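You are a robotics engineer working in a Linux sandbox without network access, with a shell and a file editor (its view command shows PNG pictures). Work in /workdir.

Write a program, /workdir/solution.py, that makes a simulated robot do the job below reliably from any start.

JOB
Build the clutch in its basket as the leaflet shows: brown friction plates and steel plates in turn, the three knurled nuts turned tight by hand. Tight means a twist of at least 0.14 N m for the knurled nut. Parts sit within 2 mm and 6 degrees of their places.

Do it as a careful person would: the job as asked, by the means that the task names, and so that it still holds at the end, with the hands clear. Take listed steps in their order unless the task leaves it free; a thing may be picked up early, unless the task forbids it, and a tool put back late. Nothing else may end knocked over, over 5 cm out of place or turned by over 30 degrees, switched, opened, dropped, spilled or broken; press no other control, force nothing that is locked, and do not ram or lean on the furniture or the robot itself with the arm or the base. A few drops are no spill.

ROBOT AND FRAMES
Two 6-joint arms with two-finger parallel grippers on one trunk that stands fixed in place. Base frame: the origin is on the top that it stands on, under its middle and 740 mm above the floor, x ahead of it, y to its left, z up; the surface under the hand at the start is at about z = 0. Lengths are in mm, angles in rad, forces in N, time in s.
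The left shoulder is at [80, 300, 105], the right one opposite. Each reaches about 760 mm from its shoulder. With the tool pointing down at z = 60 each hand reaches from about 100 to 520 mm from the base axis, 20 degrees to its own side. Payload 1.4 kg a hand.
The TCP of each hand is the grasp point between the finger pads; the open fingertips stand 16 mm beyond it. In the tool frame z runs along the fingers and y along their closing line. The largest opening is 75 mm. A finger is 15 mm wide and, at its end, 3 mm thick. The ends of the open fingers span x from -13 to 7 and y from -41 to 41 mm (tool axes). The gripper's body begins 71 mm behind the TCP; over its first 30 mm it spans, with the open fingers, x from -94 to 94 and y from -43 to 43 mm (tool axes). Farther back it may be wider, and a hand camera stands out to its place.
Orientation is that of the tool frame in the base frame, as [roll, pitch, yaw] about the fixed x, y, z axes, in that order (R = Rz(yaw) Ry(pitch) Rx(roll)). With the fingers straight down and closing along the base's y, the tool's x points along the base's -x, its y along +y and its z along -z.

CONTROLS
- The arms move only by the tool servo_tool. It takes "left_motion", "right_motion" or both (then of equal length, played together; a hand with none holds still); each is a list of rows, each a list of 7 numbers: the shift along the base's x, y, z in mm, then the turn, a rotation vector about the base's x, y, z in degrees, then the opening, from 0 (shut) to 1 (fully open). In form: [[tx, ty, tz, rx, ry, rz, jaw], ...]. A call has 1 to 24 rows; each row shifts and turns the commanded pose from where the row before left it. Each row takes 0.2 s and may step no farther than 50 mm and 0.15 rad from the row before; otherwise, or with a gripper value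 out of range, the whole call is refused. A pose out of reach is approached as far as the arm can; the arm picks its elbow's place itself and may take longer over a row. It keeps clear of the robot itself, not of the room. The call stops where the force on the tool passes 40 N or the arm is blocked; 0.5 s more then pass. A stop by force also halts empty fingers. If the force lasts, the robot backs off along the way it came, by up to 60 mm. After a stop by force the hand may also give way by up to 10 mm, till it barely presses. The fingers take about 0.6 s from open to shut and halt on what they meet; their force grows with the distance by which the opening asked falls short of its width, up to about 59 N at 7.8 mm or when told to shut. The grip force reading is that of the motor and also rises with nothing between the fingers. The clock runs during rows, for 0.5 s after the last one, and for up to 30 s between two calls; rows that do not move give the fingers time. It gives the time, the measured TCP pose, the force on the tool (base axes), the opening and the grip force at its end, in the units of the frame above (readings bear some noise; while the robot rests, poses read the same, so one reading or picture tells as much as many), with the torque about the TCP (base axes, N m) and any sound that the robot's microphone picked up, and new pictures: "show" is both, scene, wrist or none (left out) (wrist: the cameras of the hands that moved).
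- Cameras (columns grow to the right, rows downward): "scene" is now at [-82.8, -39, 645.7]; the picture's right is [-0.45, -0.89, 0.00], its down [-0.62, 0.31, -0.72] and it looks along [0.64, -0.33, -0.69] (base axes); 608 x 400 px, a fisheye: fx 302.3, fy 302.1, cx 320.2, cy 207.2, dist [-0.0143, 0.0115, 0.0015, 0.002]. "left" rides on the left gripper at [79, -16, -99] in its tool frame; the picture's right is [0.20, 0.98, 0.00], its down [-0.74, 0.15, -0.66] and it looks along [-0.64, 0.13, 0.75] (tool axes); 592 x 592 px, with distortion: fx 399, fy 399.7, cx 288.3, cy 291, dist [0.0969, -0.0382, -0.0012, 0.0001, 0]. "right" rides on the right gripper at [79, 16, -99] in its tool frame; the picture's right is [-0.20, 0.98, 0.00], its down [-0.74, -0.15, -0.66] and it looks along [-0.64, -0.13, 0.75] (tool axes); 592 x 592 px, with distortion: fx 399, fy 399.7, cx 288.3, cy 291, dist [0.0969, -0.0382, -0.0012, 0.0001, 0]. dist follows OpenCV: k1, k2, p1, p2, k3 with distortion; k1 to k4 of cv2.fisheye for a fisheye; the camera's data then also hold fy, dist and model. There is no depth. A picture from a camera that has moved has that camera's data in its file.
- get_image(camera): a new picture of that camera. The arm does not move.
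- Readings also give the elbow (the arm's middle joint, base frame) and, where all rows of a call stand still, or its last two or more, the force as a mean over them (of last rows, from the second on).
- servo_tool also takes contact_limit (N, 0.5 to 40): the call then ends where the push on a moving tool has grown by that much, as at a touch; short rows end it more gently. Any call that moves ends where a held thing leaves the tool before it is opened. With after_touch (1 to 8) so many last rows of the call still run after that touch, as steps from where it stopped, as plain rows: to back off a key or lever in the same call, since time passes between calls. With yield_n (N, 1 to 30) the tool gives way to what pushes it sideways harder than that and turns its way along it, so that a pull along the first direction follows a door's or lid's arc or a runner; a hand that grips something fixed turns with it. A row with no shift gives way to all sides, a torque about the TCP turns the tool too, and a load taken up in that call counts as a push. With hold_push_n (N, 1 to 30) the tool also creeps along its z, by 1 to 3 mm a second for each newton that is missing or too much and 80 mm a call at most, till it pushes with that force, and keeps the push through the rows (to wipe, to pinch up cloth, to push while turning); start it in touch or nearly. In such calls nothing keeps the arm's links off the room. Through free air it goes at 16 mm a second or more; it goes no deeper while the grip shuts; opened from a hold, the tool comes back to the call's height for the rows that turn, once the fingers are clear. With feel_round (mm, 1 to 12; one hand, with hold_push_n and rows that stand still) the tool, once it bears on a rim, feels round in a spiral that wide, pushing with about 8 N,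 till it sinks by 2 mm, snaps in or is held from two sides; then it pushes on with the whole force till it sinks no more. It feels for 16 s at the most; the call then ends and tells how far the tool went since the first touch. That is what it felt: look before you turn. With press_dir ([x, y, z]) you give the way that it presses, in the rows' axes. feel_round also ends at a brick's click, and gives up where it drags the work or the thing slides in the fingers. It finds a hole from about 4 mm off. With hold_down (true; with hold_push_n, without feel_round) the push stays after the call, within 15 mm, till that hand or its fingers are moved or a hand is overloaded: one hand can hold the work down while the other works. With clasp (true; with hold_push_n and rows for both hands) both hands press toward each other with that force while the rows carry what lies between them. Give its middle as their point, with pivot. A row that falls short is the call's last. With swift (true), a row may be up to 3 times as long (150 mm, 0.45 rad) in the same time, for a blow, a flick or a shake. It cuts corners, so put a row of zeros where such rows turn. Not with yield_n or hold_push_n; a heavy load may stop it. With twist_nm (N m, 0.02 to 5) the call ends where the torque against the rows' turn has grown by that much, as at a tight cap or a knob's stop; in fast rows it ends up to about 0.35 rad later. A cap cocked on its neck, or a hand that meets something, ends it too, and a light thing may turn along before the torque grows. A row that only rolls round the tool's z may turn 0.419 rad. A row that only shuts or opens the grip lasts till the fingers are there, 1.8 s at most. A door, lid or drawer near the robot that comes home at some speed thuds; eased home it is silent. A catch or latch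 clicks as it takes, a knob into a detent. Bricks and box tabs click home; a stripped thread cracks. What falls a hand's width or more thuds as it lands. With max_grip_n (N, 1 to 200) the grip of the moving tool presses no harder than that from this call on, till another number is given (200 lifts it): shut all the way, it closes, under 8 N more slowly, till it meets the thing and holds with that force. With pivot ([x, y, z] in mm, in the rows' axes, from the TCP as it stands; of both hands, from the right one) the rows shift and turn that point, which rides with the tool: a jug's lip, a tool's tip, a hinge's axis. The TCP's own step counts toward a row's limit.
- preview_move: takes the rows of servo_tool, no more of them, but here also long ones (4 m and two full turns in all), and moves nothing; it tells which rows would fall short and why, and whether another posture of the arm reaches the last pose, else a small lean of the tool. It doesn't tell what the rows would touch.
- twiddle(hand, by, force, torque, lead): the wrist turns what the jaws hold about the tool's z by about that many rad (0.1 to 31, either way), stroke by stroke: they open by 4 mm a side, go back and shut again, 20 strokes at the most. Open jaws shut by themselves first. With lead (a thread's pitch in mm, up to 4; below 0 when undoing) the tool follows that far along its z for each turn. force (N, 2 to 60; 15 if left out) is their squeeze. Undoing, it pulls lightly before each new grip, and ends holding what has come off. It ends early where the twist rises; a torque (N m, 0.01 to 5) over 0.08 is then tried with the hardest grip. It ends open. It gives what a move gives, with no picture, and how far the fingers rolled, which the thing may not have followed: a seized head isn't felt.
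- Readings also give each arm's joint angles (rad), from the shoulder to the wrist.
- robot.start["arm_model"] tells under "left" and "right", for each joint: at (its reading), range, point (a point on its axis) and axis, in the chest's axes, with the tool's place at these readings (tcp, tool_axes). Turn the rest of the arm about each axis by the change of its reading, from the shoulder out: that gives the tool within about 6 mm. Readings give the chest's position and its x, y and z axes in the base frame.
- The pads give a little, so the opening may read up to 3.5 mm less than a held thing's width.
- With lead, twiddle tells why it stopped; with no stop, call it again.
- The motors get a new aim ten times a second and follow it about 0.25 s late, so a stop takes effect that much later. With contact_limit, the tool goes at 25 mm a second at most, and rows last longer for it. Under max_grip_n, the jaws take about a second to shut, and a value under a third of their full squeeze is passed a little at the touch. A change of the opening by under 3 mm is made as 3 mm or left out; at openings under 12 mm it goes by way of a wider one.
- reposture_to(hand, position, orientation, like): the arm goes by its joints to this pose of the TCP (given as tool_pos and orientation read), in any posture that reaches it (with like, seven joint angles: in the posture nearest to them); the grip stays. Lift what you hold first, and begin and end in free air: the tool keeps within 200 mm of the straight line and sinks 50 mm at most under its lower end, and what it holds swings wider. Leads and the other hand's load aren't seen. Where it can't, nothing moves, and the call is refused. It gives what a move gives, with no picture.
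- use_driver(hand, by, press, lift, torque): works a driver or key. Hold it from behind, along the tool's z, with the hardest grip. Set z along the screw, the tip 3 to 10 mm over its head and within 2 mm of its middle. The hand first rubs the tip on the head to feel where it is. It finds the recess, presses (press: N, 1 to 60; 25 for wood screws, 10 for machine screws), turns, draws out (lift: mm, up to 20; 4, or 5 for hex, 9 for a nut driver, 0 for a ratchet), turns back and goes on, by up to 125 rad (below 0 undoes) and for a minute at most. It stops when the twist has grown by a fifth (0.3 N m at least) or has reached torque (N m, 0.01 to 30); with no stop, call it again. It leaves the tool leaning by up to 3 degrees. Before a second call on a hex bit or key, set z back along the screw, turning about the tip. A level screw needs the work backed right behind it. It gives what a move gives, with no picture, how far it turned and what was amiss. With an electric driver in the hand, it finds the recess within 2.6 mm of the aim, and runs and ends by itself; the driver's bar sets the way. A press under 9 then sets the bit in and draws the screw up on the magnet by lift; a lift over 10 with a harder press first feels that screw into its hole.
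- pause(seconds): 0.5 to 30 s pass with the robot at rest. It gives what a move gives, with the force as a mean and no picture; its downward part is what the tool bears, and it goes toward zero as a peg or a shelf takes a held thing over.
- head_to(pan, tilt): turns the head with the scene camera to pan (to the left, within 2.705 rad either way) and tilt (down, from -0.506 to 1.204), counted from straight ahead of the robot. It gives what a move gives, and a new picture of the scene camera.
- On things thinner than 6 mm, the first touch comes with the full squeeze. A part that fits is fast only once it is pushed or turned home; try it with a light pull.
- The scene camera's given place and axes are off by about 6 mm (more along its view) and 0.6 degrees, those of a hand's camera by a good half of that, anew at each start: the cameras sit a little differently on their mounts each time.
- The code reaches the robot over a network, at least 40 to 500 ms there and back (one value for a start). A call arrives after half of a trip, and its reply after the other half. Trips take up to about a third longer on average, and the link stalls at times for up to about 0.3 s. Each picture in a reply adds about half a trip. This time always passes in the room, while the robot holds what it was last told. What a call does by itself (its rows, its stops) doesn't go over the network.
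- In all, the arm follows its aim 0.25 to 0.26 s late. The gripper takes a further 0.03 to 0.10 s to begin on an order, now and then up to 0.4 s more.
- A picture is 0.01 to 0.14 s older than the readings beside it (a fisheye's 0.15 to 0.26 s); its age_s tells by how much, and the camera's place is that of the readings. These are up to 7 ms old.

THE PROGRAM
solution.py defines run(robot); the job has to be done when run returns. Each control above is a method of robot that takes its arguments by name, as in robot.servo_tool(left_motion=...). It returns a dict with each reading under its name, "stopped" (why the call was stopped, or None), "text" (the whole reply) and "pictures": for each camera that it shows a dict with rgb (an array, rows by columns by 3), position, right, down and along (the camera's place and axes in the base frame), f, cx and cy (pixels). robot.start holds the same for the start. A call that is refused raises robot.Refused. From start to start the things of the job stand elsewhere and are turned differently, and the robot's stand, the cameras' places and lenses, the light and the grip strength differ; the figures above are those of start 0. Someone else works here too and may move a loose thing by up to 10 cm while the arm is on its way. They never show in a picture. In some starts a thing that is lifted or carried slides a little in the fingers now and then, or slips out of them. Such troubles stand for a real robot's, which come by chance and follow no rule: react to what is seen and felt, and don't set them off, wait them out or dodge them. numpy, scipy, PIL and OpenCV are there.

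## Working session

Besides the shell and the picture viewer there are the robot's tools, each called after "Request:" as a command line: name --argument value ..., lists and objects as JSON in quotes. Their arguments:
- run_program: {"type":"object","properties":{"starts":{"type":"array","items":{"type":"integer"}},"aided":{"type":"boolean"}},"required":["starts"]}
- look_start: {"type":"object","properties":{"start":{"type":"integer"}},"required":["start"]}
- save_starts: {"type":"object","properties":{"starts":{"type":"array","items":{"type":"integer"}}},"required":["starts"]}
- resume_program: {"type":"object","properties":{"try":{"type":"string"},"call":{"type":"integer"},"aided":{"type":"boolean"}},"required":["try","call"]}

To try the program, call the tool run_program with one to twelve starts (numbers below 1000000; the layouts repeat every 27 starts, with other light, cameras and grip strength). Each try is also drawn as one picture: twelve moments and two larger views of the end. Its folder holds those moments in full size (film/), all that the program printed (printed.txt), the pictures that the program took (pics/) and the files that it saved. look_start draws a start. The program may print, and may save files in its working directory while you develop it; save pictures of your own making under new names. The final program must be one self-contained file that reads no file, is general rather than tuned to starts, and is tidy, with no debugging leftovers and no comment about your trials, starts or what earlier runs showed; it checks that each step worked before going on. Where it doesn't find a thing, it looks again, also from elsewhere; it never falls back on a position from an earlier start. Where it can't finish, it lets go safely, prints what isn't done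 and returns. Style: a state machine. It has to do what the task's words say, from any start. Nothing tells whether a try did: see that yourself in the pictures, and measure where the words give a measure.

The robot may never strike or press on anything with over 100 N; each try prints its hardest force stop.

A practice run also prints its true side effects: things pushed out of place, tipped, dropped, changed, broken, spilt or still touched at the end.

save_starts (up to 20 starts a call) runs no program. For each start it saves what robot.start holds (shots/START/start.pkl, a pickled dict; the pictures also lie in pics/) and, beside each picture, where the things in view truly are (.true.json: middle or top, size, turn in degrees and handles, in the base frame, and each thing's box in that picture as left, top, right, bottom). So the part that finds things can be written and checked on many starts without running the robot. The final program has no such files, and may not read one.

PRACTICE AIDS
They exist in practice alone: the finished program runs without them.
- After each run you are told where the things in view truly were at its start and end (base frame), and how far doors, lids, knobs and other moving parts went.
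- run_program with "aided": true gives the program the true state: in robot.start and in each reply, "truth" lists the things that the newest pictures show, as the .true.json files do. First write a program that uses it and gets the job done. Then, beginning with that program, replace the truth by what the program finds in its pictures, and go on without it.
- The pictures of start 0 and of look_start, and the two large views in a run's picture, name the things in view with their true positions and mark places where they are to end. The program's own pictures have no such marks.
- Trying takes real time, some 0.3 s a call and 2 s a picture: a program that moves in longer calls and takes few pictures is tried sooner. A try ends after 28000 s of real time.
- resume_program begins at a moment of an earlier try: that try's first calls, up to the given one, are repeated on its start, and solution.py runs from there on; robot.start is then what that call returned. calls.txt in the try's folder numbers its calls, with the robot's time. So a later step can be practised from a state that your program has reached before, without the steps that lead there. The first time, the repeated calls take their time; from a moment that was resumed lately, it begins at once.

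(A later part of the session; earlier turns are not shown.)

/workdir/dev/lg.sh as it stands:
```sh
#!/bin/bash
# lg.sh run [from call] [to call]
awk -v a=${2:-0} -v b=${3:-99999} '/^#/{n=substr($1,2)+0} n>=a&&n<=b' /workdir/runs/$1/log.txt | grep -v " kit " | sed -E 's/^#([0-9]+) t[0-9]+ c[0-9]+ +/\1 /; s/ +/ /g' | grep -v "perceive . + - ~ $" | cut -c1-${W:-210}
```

```bash
cd /workdir; W=210 dev/lg.sh 018_start9 20 106 | grep -v "weigh\|== carry\|== choose\|== put"; W=210 dev/lg.sh 018_start19 | grep "pin" | head -20
```

```text
23 perceive r + F(-109.3,-164.8,12.0 t1 y54)s0.8 - ~ nut(98.6,-176.6,9.3 t39 y136)s1.0
27 perceive r + nut(100.5,-174.7,10.0 t91 y-23)s1.5 - nut(97.5,-177.2,9.3 t38 y136)s1.2 ~ nut(134.6,-212.7,17.0 t0 y0)s1.2
29 perceive r + - ~ spr(76.9,472.2,16.0 t21 y100)s1.4 spr(259.5,425.2,15.7 t15 y89)s1.1
29 == inspect nut(100.5,-174.7,10.0 t91 y-23)s1.5TRUE(100.0,-176.0,10.0 t90 y32 z[-4.0, 24.0]) 
29 plan nut(100.5,-174.7,10.0 t91 y-23)s1.5 None
31 perceive r + - ~ nut(134.8,-214.8,17.0 t0 y0)s1.8
31 plan nut(100.6,-176.5,9.9 t91 y5)s2.2 None
31 == make_room nut(100.6,-176.5,9.9 t91 y5)s2.2TRUE(100.0,-176.0,10.0 t90 y32 z[-4.0, 24.0]) 
31 plan PP(-17.9,-246.6,18.5 t11 y35)s1.4 r cost 1.7 slant 0 w31 held [ 0.5 -0. 16. ] q [-0.21 -0.15 2.32 0.82 1.46 -0.51] -> spot (-50.0,-450.0,10.0 t0 y-174)
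31 == inspect PP(-17.9,-246.6,18.5 t11 y35)s1.4TRUE(-18.0,-246.0,19.0 t11 y65 z[-4.0, 42.0]) 
31 plan PP(-17.9,-246.6,18.5 t11 y35)s1.4 r cost 1.7 slant 0 w31 held [ 0.5 -0. 16. ] q [-0.21 -0.15 2.32 0.82 1.46 -0.51] -> spot (-50.0,-450.0,10.0 t0 y-174)
33 == grasp PP(-17.8,-246.6,18.8 t11 y34)s2.2TRUE(-18.0,-246.0,19.0 t11 y65 z[-4.0, 42.0]) 
36 grip 0 -> 30.8 tool (-20.3,-247.2,33.6 t169 y-166)
42 grip 40 -> 40.8 tool (-49.1,-451.0,24.8 t180 y106)
44 == inspect spr(76.9,472.2,16.0 t21 y100)s1.4TRUE(79.0,478.0,14.0 t0 y145 z[0.0, 28.0]) 
44 plan spr(76.9,472.2,16.0 t21 y100)s1.4 l cost 14.2 slant 8 w17 held [ 2.13 0. 19.71] q [-0.39 0.53 1.56 1.22 1.44 0.63] -> spot (-130.0,50.0,14.0 t0 y-73)
54 perceive l + spr(73.5,479.9,14.1 t1 y0)s2.1 - spr(76.9,472.2,16.0 t21 y100)s1.4 ~ 
54 == inspect nut(100.6,-176.5,9.9 t91 y5)s2.2TRUE(100.0,-176.0,10.0 t90 y32 z[-4.0, 24.0]) 
54 plan nut(100.6,-176.5,9.9 t91 y5)s2.2 None
57 plan nut(100.6,-176.8,10.0 t92 y-24)s2.2 None
57 == make_room nut(100.6,-176.8,10.0 t92 y-24)s2.2TRUE(100.0,-176.0,10.0 t90 y32 z[-4.0, 24.0]) 
57 plan S(30.2,-165.2,13.5 t1 y20)s1.0 r cost 2.2 slant 0 w16 held [ 0.5 -43. 12. ] q [0.21 0.26 1.94 0.96 1.53 0.32] -> spot (30.0,-305.0,13.0 t0 y-22)
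57 == inspect S(30.2,-165.2,13.5 t1 y20)s1.0TRUE(30.0,-165.0,13.0 t0 y-70 z[12.0, 14.0]) 
59 perceive r + - nut(135.6,-30.1,7.0 t1 y0)s0.8 ~ 
59 plan S(30.1,-164.8,13.6 t1 y20)s2.2 r cost 2.2 slant 0 w16 held [ 0.5 -43. 12. ] q [0.21 0.27 1.93 0.97 1.54 0.34] -> spot (30.0,-305.0,13.0 t0 y-22)
61 perceive r + nut(134.7,-29.8,7.0 t0 y0)s1.6 - ~ 
61 == grasp S(30.2,-165.0,13.0 t0 y20)s1.9TRUE(30.0,-165.0,13.0 t0 y-70 z[12.0, 14.0]) 
64 grip 0 -> 14.8 tool (38.9,-122.8,24.6 t180 y170)
70 grip 25 -> 24.8 tool (46.9,-264.8,23.6 t179 y158)
72 == inspect nut(100.4,-176.5,9.9 t91 y-8)s1.9TRUE(100.0,-176.0,10.0 t90 y32 z[-4.0, 24.0]) 
72 plan nut(100.4,-176.5,9.9 t91 y-8)s1.9 None
74 plan nut(100.7,-176.6,10.0 t91 y-17)s2.2 None
74 == make_room nut(100.7,-176.6,10.0 t91 y-17)s2.2TRUE(100.0,-176.0,10.0 t90 y32 z[-4.0, 24.0]) 
74 plan nut(134.9,-215.2,17.0 t0 y-0)s1.9 r cost 3.9 slant 0 w20 held [ 0.5 0. 13.5] q [-0.04 0.58 1.46 1.11 1.55 -0.06] -> spot (70.0,-110.0,7.0 t0 y17)
74 == inspect nut(134.9,-215.2,17.0 t0 y-0)s1.9TRUE(135.0,-215.0,17.0 t0 y-90 z[10.0, 24.0]) 
74 plan nut(134.9,-215.2,17.0 t0 y-0)s1.9 r cost 3.9 slant 0 w20 held [ 0.5 0. 13.5] q [-0.04 0.58 1.46 1.11 1.55 -0.06] -> spot (70.0,-110.0,7.0 t0 y17)
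76 == grasp nut(134.9,-215.1,17.0 t0 y-0)s1.9TRUE(135.0,-215.0,17.0 t0 y-90 z[10.0, 24.0]) 
81 grip 0 -> 18.8 tool (135.8,-215.4,29.2 t180 y178)
87 grip 29 -> 28.8 tool (70.2,-110.1,18.5 t176 y-163)
89 == inspect nut(100.4,-176.5,10.1 t92 y-31)s2.0TRUE(100.0,-176.0,10.0 t90 y32 z[-4.0, 24.0]) 
89 plan nut(100.4,-176.5,10.1 t92 y-31)s2.0 None
91 plan nut(100.8,-176.7,10.0 t92 y-26)s2.2 None
91 == make_room nut(100.8,-176.7,10.0 t92 y-26)s2.2TRUE(100.0,-176.0,10.0 t90 y32 z[-4.0, 24.0]) 
91 plan nut(70.8,-109.5,7.0 t0 y17)s2.0 r cost 1.6 slant 0 w20 held [ 0.5 0. 13.5] q [ 0.28 0.4 1.77 0.98 1.54 -0.06] -> spot (70.0,-110.0,7.0 t0 y17)
91 == inspect nut(70.8,-109.5,7.0 t0 y17)s2.0TRUE(71.0,-110.0,7.0 t0 y-71 z[0.0, 14.0]) 
91 plan nut(70.8,-109.5,7.0 t0 y17)s2.0 r cost 1.6 slant 0 w20 held [ 0.5 0. 13.5] q [ 0.28 0.4 1.77 0.98 1.54 -0.06] -> spot (70.0,-110.0,7.0 t0 y17)
93 == grasp nut(70.4,-109.9,7.0 t0 y17)s2.2TRUE(71.0,-110.0,7.0 t0 y-71 z[0.0, 14.0]) 
97 grip 0 -> 18.8 tool (70.4,-109.5,19.6 t179 y-163)
103 grip 29 -> 28.8 tool (71.0,-109.0,18.5 t179 y-163)
105 == finish 
106 parts S(30.2,-304.0,12.9 t0 y-21)s1.9 PP(-50.1,-450.6,9.8 t1 y-174)s2.1 nut(70.3,-108.9,7.0 t0 y17)s2.2 S(30.2,165.1,12.5 t0 y12)s1.4 F(30.1,304.9,13.7 t0 y42)s1.3 bear(113.4,43.5,4.9 t0 y-0)s1.1 ret(134.5,
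10 perceive r + PP(71.0,-375.2,15.3 t7 y92)s1.1 S(30.3,-165.3,12.7 t0 y20)s1.0 nut(165.6,-238.3,7.0 t0 y0)s0.7 nut(219.0,-259.1,7.0 t0 y0)s1.1 pin(166.0,-343.1,10.2 t0 y-0)s0.7 - ~ 
30 perceive r + nut(145.6,-223.2,19.0 t1 y0)s1.8 - ~ pin(164.2,-339.9,10.2 t0 y0)s0.8
32 perceive r + - ~ pin(168.8,-343.2,10.2 t0 y0)s0.8
34 perceive r + - ~ nut(219.5,-260.4,7.0 t1 y-0)s1.2 pin(166.7,-347.1,10.2 t0 y0)s0.9
36 perceive r + - pin(166.7,-347.1,10.2 t0 y0)s0.9 ~ 
66 perceive r + pin(169.5,-357.7,8.3 t95 y-177)s0.9 - ~ PP(69.6,-375.4,15.9 t7 y93)s2.6
80 perceive r + - pin(169.5,-357.7,8.3 t95 y-177)s0.9 ~ 
108 perceive r + pin(166.8,-347.3,10.2 t0 y0)s0.8 - ~ 
108 == inspect pin(166.8,-347.3,10.2 t0 y0)s0.8TRUE(174.7,-359.9,7.0 t90 y91 z[-1.0, 16.0]) 
110 plan pin(166.8,-347.3,10.2 t0 y0)s0.8 None
110 == make_room pin(166.8,-347.3,10.2 t0 y0)s0.8TRUE(174.7,-359.9,7.0 t90 y91 z[-1.0, 16.0]) 
110 == rake pin(166.8,-347.3,10.2 t0 y0)s0.8TRUE(174.7,-359.9,7.0 t90 y91 z[-1.0, 16.0]) 
115 == inspect pin(175.0,-219.6,10.2 t0 y0)s0.0TRUE(175.4,-357.8,7.0 t90 y91 z[-3.0, 18.0]) 
117 perceive r + - pin(175.0,-219.6,10.2 t0 y0)s0.0 ~ 
135 perceive r + pin(168.5,-340.8,10.2 t0 y-0)s1.0 - ~ 
135 == inspect pin(168.5,-340.8,10.2 t0 y-0)s1.0TRUE(175.4,-357.8,7.0 t90 y91 z[-3.0, 18.0]) 
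137 perceive r + pin(165.7,-339.0,10.2 t0 y0)s1.2 - pin(168.5,-340.8,10.2 t0 y-0)s1.0 ~ 
137 == inspect pin(165.7,-339.0,10.2 t0 y0)s1.2TRUE(175.4,-357.8,7.0 t90 y91 z[-3.0, 18.0]) 
137 plan pin(165.7,-339.0,10.2 t0 y0)s1.2 None
139 perceive r + - ~ pin(163.8,-336.5,10.2 t0 y-0)s1.1
```

```bash
cd /workdir && wc -l src/*.py && cat build.sh
```

```text
   106 src/a_geometry.py
   271 src/b_shapes.py
   213 src/c_vision.py
   191 src/d_arm.py
   442 src/e_plan.py
   277 src/f_find.py
   342 src/g_world.py
   518 src/h_job.py
  2360 total
#!/bin/bash
# build.sh [dev main file]  -> solution.py ; dev/sol.py = src only ; dev/soldev.py = src + trace
cd /workdir
cat src/[a-z]_*.py > dev/sol.py
cat dev/sol.py dev/logproxy.py dev/trace.py > dev/soldev.py
if [ -n "$1" ]; then cat dev/soldev.py "$1" > /tmp/sol.py; else cp dev/sol.py /tmp/sol.py; fi
python -m py_compile /tmp/sol.py && cp /tmp/sol.py solution.py
```

```bash
cd /workdir && cat src/h_job.py
```

```text
# ---------------------------------------------------------------- the job

@dataclass
class Step:
    """One part's place in the clutch. The heights are those of the part's underside."""
    kind: Kind
    at: np.ndarray
    floor: float                # where it rests in the end
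    rim: float                  # where it first meets something
    release: tuple              # the lowest and the highest at which it may be let go

    def pose(self, basket, height=None):
        return basket @ pose(None, (*self.at[:2], (height or self.floor) + self.kind.half))

    def goal(self, basket):
        low, high = self.release
        return Goal(self.pose(basket, low), self.rim - low, STUD_TOP + 12 - low, high - low, seat=True)


def leaflet_steps():
    middle, steps, z = np.zeros(2), [], STACK_FLOOR
    for kind in [FRICTION, STEEL] * 3 + [FRICTION]:
        steps.append(Step(kind, middle, z, 62, (59.5, 65)))
        z += 2 * kind.half
    steps.append(Step(PRESSURE, middle, z, STUD_TOP, (z, z + 12)))
    steps.append(Step(BEARING, middle, z + 15, z + 20, (z + 15, z + 18.5)))
    steps.append(Step(PIN, middle, z + 16, z + 25, (z + 16, z + 21)))
    steps += [Step(SPRING, post, z + 6, STUD_TOP, (z + 6, z + 20)) for post in POSTS]
    steps += [Step(RETAINER, post, z + 34, STUD_TOP, (z + 34, z + 39)) for post in POSTS]
    steps += [Step(NUT, post, z + 38.3, STUD_TOP, (STUD_TOP - 1.7,) * 2) for post in POSTS]
    return steps


PARKED = np.array([-1.7, 0.05, 1.5, 1.45, pi / 2, 0.0])
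DETOUR = 30.0                   # what it costs to put a part down and take it anew
ASIDE = (0, 0, 0.9, -0.9, 0, 1.6, -1.6)   # shifts to try in turn where a small part doesn't go in
PRESS = 5.0                     # how far the soft arm is sent into a part that it draws along
PATIENCE = 30                   # how many setbacks a step may take
TIGHT = 0.14                    # N m
NUT_FREE = 36.0                 # the opening at which the fingers turn freely round a nut


class Job:
    """The state machine. Each state does its part and returns the next state, or None at the end."""

    def __init__(self, robot):
        self.robot, self.world = robot, World(robot)
        self.todo = leaflet_steps()
        self.arm = self.world.right
        self.part = self.plan = self.hold = None
        self.outlooks, self.rounds, self.setbacks = {}, 0, 0

    def run(self):
        state = self.prepare
        while state and self.setbacks < PATIENCE:
            try:
                state = state()
            except (Trouble, self.robot.Refused) as trouble:
                print('Trouble:', trouble)
                state, self.setbacks = self.recover, self.setbacks + 1
                if self.part:
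                    self.part.tries += 1
        with suppress(Trouble, self.robot.Refused):
            self.finish()
        left = [step.kind for step in self.todo]
        if left:
            print('Not done:', ', '.join('%d x %s' % (left.count(kind), kind.name) for kind in dict.fromkeys(left)))

    # -- moves that the states share

    def travel(self, arm, q):
        world = self.world
        load = (world.load.kind, world.held) if world.load else None
        arm.follow(Space(world.solids(arm)).route(arm, q, load))
        if arm.cut_short:
            if 'would meet' in arm.cut_short:
                arm.refused += [arm.q] + [q] * bool(apart(q, arm.q) < 120)
            raise Trouble('the %s arm did not get through: %s' % (arm.hand, arm.cut_short))

    def rise(self, arm, height):
        """Lifts the hand straight out of its work."""
        q = arm.angles(arm.aim)
        arm.follow([raised(arm, q, h) for h in np.linspace(0, height, 4)[1:]], step=14)

    def engage(self, arm):
        """Parks the other arm, and lets this one learn its errors on the basket if it hasn't yet."""
        for other in self.world.arms:
            if other is not arm and norm(other.q - PARKED) > 0.3:
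                self.travel(other, PARKED)
        self.arm = arm
        if arm.calibrated:
            return
        for distance, rolls in ((330, (0, 40, -40)), (250, (70, 45)), (250, (-70, -45)), (380, (20, -20))):
            if (distance < 350 or not arm.calibrated) and self.turn_to(arm, 40 * UP, distance, rolls):
                self.world.look(arm)
        if not arm.calibrated:
            raise Trouble('the %s hand does not see the basket' % arm.hand)

    def turn_to(self, arm, p, distance, rolls=(0, 45, -45, 90, -90)):
        """Brings a hand's camera to where it sees p; tells whether there is such a place."""
        space, arm.jaw = Space(self.world.solids(arm)), OPEN
        places = [q for q in viewpoints(arm, p, distance, rolls)
                  if space.room(arm, q, OPEN, OPEN) > (15 if arm.calibrated else 35) and space.clear(arm, q, p)]
        for q in places[:2]:
            with suppress(NoWay):
                self.travel(arm, q)
                return True
        return False

    def scan(self, arm, least=3):
        """Looks at the largest stretch of bench that has not been seen; tells whether there was one."""
        world, arm.jaw = self.world, OPEN
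        wanted = ~world.seen & world.likely(self.rounds)
        if arm not in self.outlooks:
            self.outlooks[arm] = outlooks(arm, Space(world.solids(arm)), CELLS[wanted], self.rounds)
        choices = self.outlooks[arm]
        gains = [covered(arm, q, CELLS[wanted]).sum() for q in choices]
        if not choices or max(gains) < least:
            return False
        best = np.argmax([gain / (1 + 0.3 * norm(q - arm.q)) for gain, q in zip(gains, choices)])
        self.engage(arm)
        with suppress(NoWay):
            self.travel(arm, choices.pop(best))
            world.perceive(arm)
        return True

    def miss(self, part, radius):
        """A part is not where it was thought to be, and has to be looked for."""
        self.world.forget(part, radius)
        self.outlooks = {}
        return self.choose

    def sight(self):
        """Looks at the part in the hand and at what lies under it."""
        view = self.world.look(self.arm)
        if not self.holding() or not self.world.weigh(view, self.arm):
            raise Trouble('the %s is not in the fingers as it should be' % self.part.kind.name)
        return view

    def holding(self):
        return -5 < self.arm.width - self.plan.grip.width < 4

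    # -- planning

    def goals(self, arm, part):
        """Where a part may go next."""
        world, step = self.world, self.todo[0]
        due = part.kind is step.kind and not any(p is not part and in_clutch(p) for p in world.loose())
        goals = [step.goal(world.fixture.basket)] if due and (arm is world.right or part.kind is not NUT) else []
        goals += world.spots(arm, part, np.eye(3), DETOUR * (1 + part.moves) * due)
        if part.kind in SMALL and 40 < tilt(part.T) < (140 if part.kind.either_way else 181):
            for heading in (pi, pi / 2, -pi / 2):
                goals += world.spots(arm, part, rz(heading) @ ry(pi / 2), DETOUR * (3 + part.moves))[:1]
        return goals

    def plan_for(self, part):
        world, best = self.world, None
        for arm in world.arms:
            extra = 0 if arm is self.arm else 4
            bound = (best.cost if best else np.inf) - extra - 6 * (arm is world.left)
            if bound > 0 and norm((part.p - arm.base())[:2]) < 760:
                plan = make_plan(arm, part, self.goals(arm, part), world.solids(arm, part), bound)
                if plan:
                    plan.cost += extra + 6 * (arm is world.left)
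                    best = plan
        return best

    def topmost(self, part):
        """The part that has to be moved first in order to get at this one."""
        passed = [part]
        while True:
            above = [p for p in self.world.loose() if p not in passed and lies_on(p, passed[-1])]
            if not above:
                return passed[-1]
            passed.append(max(above, key=lambda p: p.p[2]))

    # -- states

    def prepare(self):
        world = self.world
        world.find_bench()
        for arm in world.arms:
            if not world.find_mount(arm, self.robot.start['pictures'][arm.hand]):
                self.travel(arm, folded(0))
                world.find_mount(arm, arm.play([], 0, show='wrist')['pictures'][arm.hand])
        self.engage(world.right)
        return self.survey

    def survey(self):
        return self.survey if self.scan(self.world.right, 30) else self.choose

    def search(self):
        """Looks on for a part that is missing; in the end all over again, from other sides and farther out."""
        world = self.world
        if not any(self.scan(arm) for arm in sorted(world.arms, key=lambda arm: arm is not self.arm)):
            self.rounds, self.outlooks, world.seen[:] = self.rounds + 1, {}, False
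            world.ghosts = []
            if self.rounds > 5:
                print('No', self.todo[0].kind.name, 'is to be found')
                return None
        return self.choose

    def choose(self):
        world = self.world
        if not self.todo:
            return None
        parts = [p for p in world.loose() if in_clutch(p)] or world.loose(self.todo[0].kind)
        if not parts:
            return self.search

        def effort(part):
            reach = norm((part.p - world.right.base())[:2])
            return 200 * part.tries + 400 * (self.topmost(part) is not part) + abs(reach - 330) + 3 * tilt(part.T) % 540

        self.part = self.topmost(min(parts, key=effort))
        if self.part.tries >= 4:
            world.ghosts.append(self.part)
            return self.miss(self.part, 0)
        return self.inspect

    def inspect(self):
        """Looks at the part from above, till the way to take it is settled."""
        world, part = self.world, self.part
        self.plan = self.plan_for(part) if part.sure > 1 else None
        for _ in range(5):
            if self.plan:
                arm, grip, hover = self.plan.arm, self.plan.grip, None
                self.engage(arm)
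                arm.jaw, q = grip.loose, arm.solve(self.plan.take @ inv(grip.held), -0.05)
                self.travel(arm, raised(arm, q, HOVER))
            else:
                arm = min(world.arms, key=lambda a: norm((part.p - a.base())[:2]) - 250 * (a is world.right))
                self.engage(arm)
                rolls = np.roll((0, 60, -60, 30, -30, 90, -90), -part.tries)
                if not any(self.turn_to(arm, part.p, d, rolls[:n]) for d, n in product((180, 230, 300), (3, 7))):
                    raise Trouble('the %s cannot be looked at' % part.kind.name)
            view, had_plan = world.perceive(arm), self.plan
            if part not in world.parts:
                return self.miss(part, 150)
            seat = self.todo[0].pose(world.fixture.basket)
            if part.kind is NUT is self.todo[0].kind and part.tries < 3 and sits(part, seat, 7):
                return self.run_down
            if part.kind is self.todo[0].kind and sits(part, seat):
                return self.check
            if self.topmost(part) is not part:
                return self.choose
            if had_plan and part.view is view.given and renew(self.plan, part, world.solids(arm, part)):
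                return self.grasp
            self.plan = self.plan_for(part) if part.view is view.given or not had_plan else None
            if not self.plan and not had_plan:
                return self.make_room
        raise Trouble('the %s does not show well enough' % part.kind.name)

    def make_room(self):
        """Where the fingers can't get at a part, moves a neighbour aside or draws the part itself away."""
        part = self.part
        gaps = {p: norm((p.p - part.p)[:2]) - p.kind.radius - part.kind.radius for p in self.world.loose() if p is not part}
        for other in sorted((p for p in gaps if gaps[p] < 60 and p.moves < 2), key=gaps.get):
            if self.plan_for(self.topmost(other)):
                self.part = self.topmost(other)
                part.tries += 1
                return self.inspect
        return self.rake

    def rake(self):
        """Draws a part toward the nearer arm with the fingertips."""
        world, part = self.world, self.part
        arm = min(world.arms, key=lambda a: norm((part.p - a.base())[:2]))
        ends = None if in_clutch(part) else raking(arm, part, world.solids(arm, part))
        if not ends:
            raise Trouble('there is no way to take the %s' % part.kind.name)
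        self.engage(arm)
        q, arm.jaw = arm.solve(ends[0], -0.05), 0.0
        self.travel(arm, raised(arm, q, HOVER))
        arm.follow([raised(arm, q, 14)], step=12)
        arm.settle(arm.tool(raised(arm, q, 14)), 2, 3, 2)
        arm.follow([raised(arm, q, -PRESS)], step=6)
        arm.glide(lifted(ends[1], -PRESS), step=6)
        self.rise(arm, HOVER)
        part.T, part.sure, self.setbacks = ends[1] @ inv(ends[0]) @ part.T, 0.0, self.setbacks + 1
        world.seen[norm((CELLS - part.p)[:, :2], axis=1) < 150], self.outlooks = False, {}
        return self.inspect

    def grasp(self):
        world, arm, part, grip = self.world, self.arm, self.part, self.plan.grip
        tool = self.plan.take @ inv(grip.held)
        q = arm.solve(tool, -0.05)
        part.barred.append(tool)
        top = apply(part.T, part.kind.shape.skin(2))[:, 2].max() - apply(tool, 16 * UP)[2]
        above = raised(arm, q, np.clip(top, 0, 20) + 6)
        arm.follow([above], step=13)
        arm.settle(arm.tool(above), 1.5, 3, 2)
        arm.follow([raised(arm, q, h) for h in (4, -1 - grip.sink)], step=7)
        if not arm.cut_short:
            arm.settle(lifted(tool, -grip.sink), 2, 1, 2)
        if arm.cut_short or norm(gap(tool, arm.tool())[:3]) > 3.5:
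            raise Trouble('the fingers did not get round the %s' % part.kind.name)
        arm.grip(grip.squeeze, max_grip_n=200)
        if not self.holding():
            arm.grip(grip.loose)
            raise Trouble('the fingers missed the %s' % part.kind.name)
        world.load, world.held = part, grip.held.copy()
        world.held[::2, 3] = (inv(arm.tool()) @ self.plan.take)[::2, 3]
        self.rise(arm, max(HOVER, STUD_TOP + 15 - part.p[2] + part.kind.half) if in_clutch(part) else HOVER)
        self.sight()
        part.barred = []
        return self.carry

    def carry(self):
        """Brings the part over the best place for it, as it lies in the fingers."""
        world, arm, part, plan = self.world, self.arm, self.part, self.plan
        plan.grip = Grip(world.held, plan.grip.width, plan.grip.loose)
        options = []
        for goal in self.goals(arm, part) + world.spots(arm, part, DOWN @ world.held[:3, :3], 7 * DETOUR):
            cost = goal.cost + slant_cost(part.kind, plan.grip, goal) + 100 * (goal.seat and part.balked)
            if cost < min([option[0] for option in options] + [np.inf]):
                more, put = best_put(arm, part.kind, plan.grip, goal, Space(world.solids(arm), goal.T[:3, 3]))
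                options.append((cost + more, goal, put))
        cost, plan.goal, plan.put = min(options + [(np.inf, None, None)], key=lambda option: option[0])
        if cost == np.inf:
            raise Trouble('there is no place for the %s' % part.kind.name)
        height = plan.goal.hover - (plan.put - plan.goal.T)[2, 3]
        self.travel(arm, raised(arm, arm.solve(plan.put @ inv(world.held)), height))
        return self.insert if plan.goal.seat else self.put_down

    def put_down(self):
        world, arm, part, put = self.world, self.arm, self.part, self.plan.put
        if not self.holding():
            raise Trouble('the %s has left the fingers' % part.kind.name)
        world.weigh(world.look(arm), arm)
        q = arm.solve(put @ inv(world.held), -0.05)
        if q is None:
            raise Trouble('the %s has slid in the fingers' % part.kind.name)
        arm.follow([raised(arm, q, h) for h in (28, 12, 4, -3)], step=10)
        self.let_go(HOVER)
        part.T, part.sure, part.moves, part.tries, part.balked = put, 1.1, part.moves + 1, 0, False
        self.setbacks += 1
        world.perceive(arm)
        return self.choose

    def let_go(self, height):
        self.arm.grip(self.plan.grip.loose)
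        self.world.load = None
        self.rise(self.arm, height)

    def insert(self):
        """Lines the part up by sight just over its place, and lowers it till it is in."""
        world, arm, part, plan = self.world, self.arm, self.part, self.plan
        above = max(plan.goal.entry - (plan.put - plan.goal.T)[2, 3], 0) + 3
        put, dropped = inv(world.fixture.basket) @ plan.put, part.kind in (FRICTION, STEEL)

        def tool(height):
            T = lifted(world.fixture.basket @ put, height) @ inv(world.held)
            return pose(None, aside * T[:3, 0] * [1, 1, 0]) @ T

        self.sight()
        if norm(gap(plan.grip.held, world.held) / [4, 4, 4, 0.12, 0.12, 0.12]) > 1:
            raise Trouble('the %s has slid in the fingers' % part.kind.name)
        for aside in np.roll(ASIDE, -part.tries)[:5] * (part.kind in SMALL):
            arm.glide(tool(above + 5), tool(above))
            self.sight()
            arm.glide(tool(above - 1), tool(above - 3), tool(-1.5 if dropped else -3), step=5)
            if dropped and not self.holding():
                break
            self.sight()
            off = gap(tool(0) @ world.held, part.T)
            if off[2] < (3.5 if part.kind in PLATES else np.clip(plan.goal.entry / 3, 2, 4)) and norm(off[:2]) < (1.3 if part.kind is NUT else 1.8):
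                break
            self.rise(arm, above + 10 - off[2])
        else:
            part.balked = True
            raise Trouble('the %s does not go into its place' % part.kind.name)
        if part.kind is NUT:
            return self.start_thread
        self.let_go(STUD_TOP + 12 - self.todo[0].release[0] - (part.kind.half if part.kind in SMALL else 0))
        return self.check

    def start_thread(self):
        """Turns the nut onto its thread with the grip that has brought it, and tries it with a light pull."""
        world, arm, part = self.world, self.arm, self.part
        arm.play(screwing(arm, arm.tool(arm.angles(arm.aim)) @ world.held, world.held), 0, twist_nm=0.2)
        tool, nut = arm.tool(), arm.tool() @ world.held
        arm.glide(lifted(tool, 8), step=4)
        self.sight()
        if part.p[2] - NUT.half > STUD_TOP + 1:
            part.balked = part.tries > 3
            raise Trouble('the nut has not taken its thread')
        arm.glide(tool)
        part.T = nut
        arm.grip(NUT_FREE)
        world.load = None
        self.rise(arm, 10)
        return self.run_down

    def stroke(self, height, force, twist, fine=False):
        """Grips the nut anew and turns it; gives how far it has gone down, and whether the twist has ended the stroke."""
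        arm, (held, turn) = self.arm, self.hold
        nut = self.todo[0].pose(self.world.fixture.basket, height) @ turn
        path = screwing(arm, nut, held, 0.3)
        arm.play([q for q in path[::-1] if q[5] < arm.q[5] - 0.05] or path[:1], swift=True)
        arm.grip(0, max_grip_n=force)
        gripped, roll = abs(arm.width - 2 * NUT.radius) < 4, arm.q[5]
        if gripped:
            arm.play(screwing(arm, nut, held, 0.05)[1:23] if fine else path[1:], 0, swift=not fine, twist_nm=twist)
        stopped, turned = arm.cut_short, arm.q[5] - roll
        arm.grip(NUT_FREE, max_grip_n=200)
        if not gripped or (stopped and 'torque' not in stopped):
            raise Trouble('the nut could not be turned')
        return PITCH * turned / (2 * pi), bool(stopped)

    def nut_height(self, height):
        """Sees how high the nut, thought to be at a height, stands on its stud."""
        world, part, step = self.world, self.part, self.todo[0]
        part.T = step.pose(world.fixture.basket, height)
        view = world.look(self.arm)
        fit = refit(view, part, spread(1, 2, 0.7, 1))
        part.T = view.ranged(fit.T, part.p, spread(0.3, 3, 0, 0))
        if fit.score < 0.33 or not sits(part, step.pose(world.fixture.basket), 8):
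            raise Trouble('the nut is not to be seen on its stud')
        return part.p[2] - NUT.half

    def run_down(self):
        """Turns the nut down with light, long strokes till it meets its retainer."""
        world, arm, step = self.world, self.world.right, self.todo[0]
        height = self.part.p[2] - NUT.half
        nut = step.pose(world.fixture.basket, height)
        self.engage(arm)
        self.hold, arm.jaw = widest_stroke(arm, nut), NUT_FREE
        q = min(screwing(arm, nut @ self.hold[1], self.hold[0]), key=lambda q: abs(q[5] - arm.q[5]))
        if norm(gap(arm.tool(q), arm.tool())[:2]) > 12:
            self.travel(arm, raised(arm, q, 25))
        arm.glide(lifted(arm.tool(q), 6), arm.tool(q))
        height, idle = self.nut_height(height), 0
        while idle < 3:
            gone, stopped = 0.0, False
            for _ in range(8):
                if not stopped and gone < np.clip(height - step.floor + 0.5, 1, 2.6):
                    down, stopped = self.stroke(height - gone, 18, 0.08)
                    gone += down
            before, height = height, self.nut_height(height - gone)
            if height < step.floor + 1.5 and (stopped or before - height < 0.4):
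                return self.tighten
            idle += before - height < 0.4
        raise Trouble('the nut does not run down its stud')

    def tighten(self):
        """Turns the nut on with a firm grip till the twist is well over what is asked."""
        for force in np.linspace(44, 62, 10):
            if self.stroke(self.part.p[2] - NUT.half, force, 1.6 * TIGHT, fine=True)[1]:
                self.rise(self.arm, 25)
                return self.done
        raise Trouble('the nut does not get tight')

    def check(self):
        """Sees whether the part sits in its place; if not, it counts as loose again."""
        world, arm, part, step = self.world, self.arm, self.part, self.todo[0]
        seen = []
        for rolls in (None, (0, 30, -30), (70, -70, 45, -45)):
            part.T = step.pose(world.fixture.basket)
            if rolls and not self.turn_to(arm, part.p, 190, rolls):
                continue
            view = world.look(arm)
            seat = step.pose(world.fixture.basket)
            world.seated(view, part, seat)
            if part.score > FOUND and sits(part, seat):
                return self.done
            seen.append((part.score, part.T))
        part.score, part.T = max(seen, key=lambda s: s[0])
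        if part.score < FOUND:
            self.miss(part, 250)
        raise Trouble('the %s does not sit in its place' % part.kind.name)

    def done(self):
        self.part.built, self.part, self.setbacks = True, None, 0
        self.todo.pop(0)
        return self.choose

    def recover(self):
        """Gets the hand clear. A part that is still in it goes on its way; one that has left it is looked for."""
        world, arm = self.world, self.arm
        if not world.furniture or arm.mount is None:
            return self.prepare
        part, tool = world.load, arm.tool()
        over_basket, holds = norm(tool[:2, 3]) < 75, part and self.holding()
        lowest = (tool @ world.held)[2, 3] - part.kind.half if holds else tool[2, 3] - 16
        if lowest < (STUD_TOP + 8 if over_basket else 35):
            self.rise(arm, STUD_TOP + 14 - lowest if over_basket else HOVER)
        if not part:
            return self.choose
        if holds and self.holding():
            part.balked |= not world.weigh(world.look(arm), arm)
            return self.carry
        world.load, part.T = None, tool @ world.held
        if over_basket and part.kind is self.todo[0].kind and part.kind is not NUT:
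            return self.check
        self.miss(part, 250)
        return self.survey

    def finish(self):
        """Puts down what is still held, and takes the hand away."""
        world, arm = self.world, self.arm
        if world.load:
            world.load.balked = True
            with suppress(Trouble, self.robot.Refused):
                self.carry()
            skin, floor = apply(arm.tool() @ world.held, world.load.kind.shape.skin(2)), world.floor(world.load)
            under = floor[cKDTree(skin[:, :2]).query(floor[:, :2])[0] < 4, 2]
            with suppress(Trouble, self.robot.Refused):
                arm.glide(lifted(arm.tool(), max(under, default=0) - skin[:, 2].min()))
            self.let_go(HOVER)
        if world.furniture:
            self.travel(arm, folded(arm.q[0]))


def run(robot):
    Job(robot).run()
```

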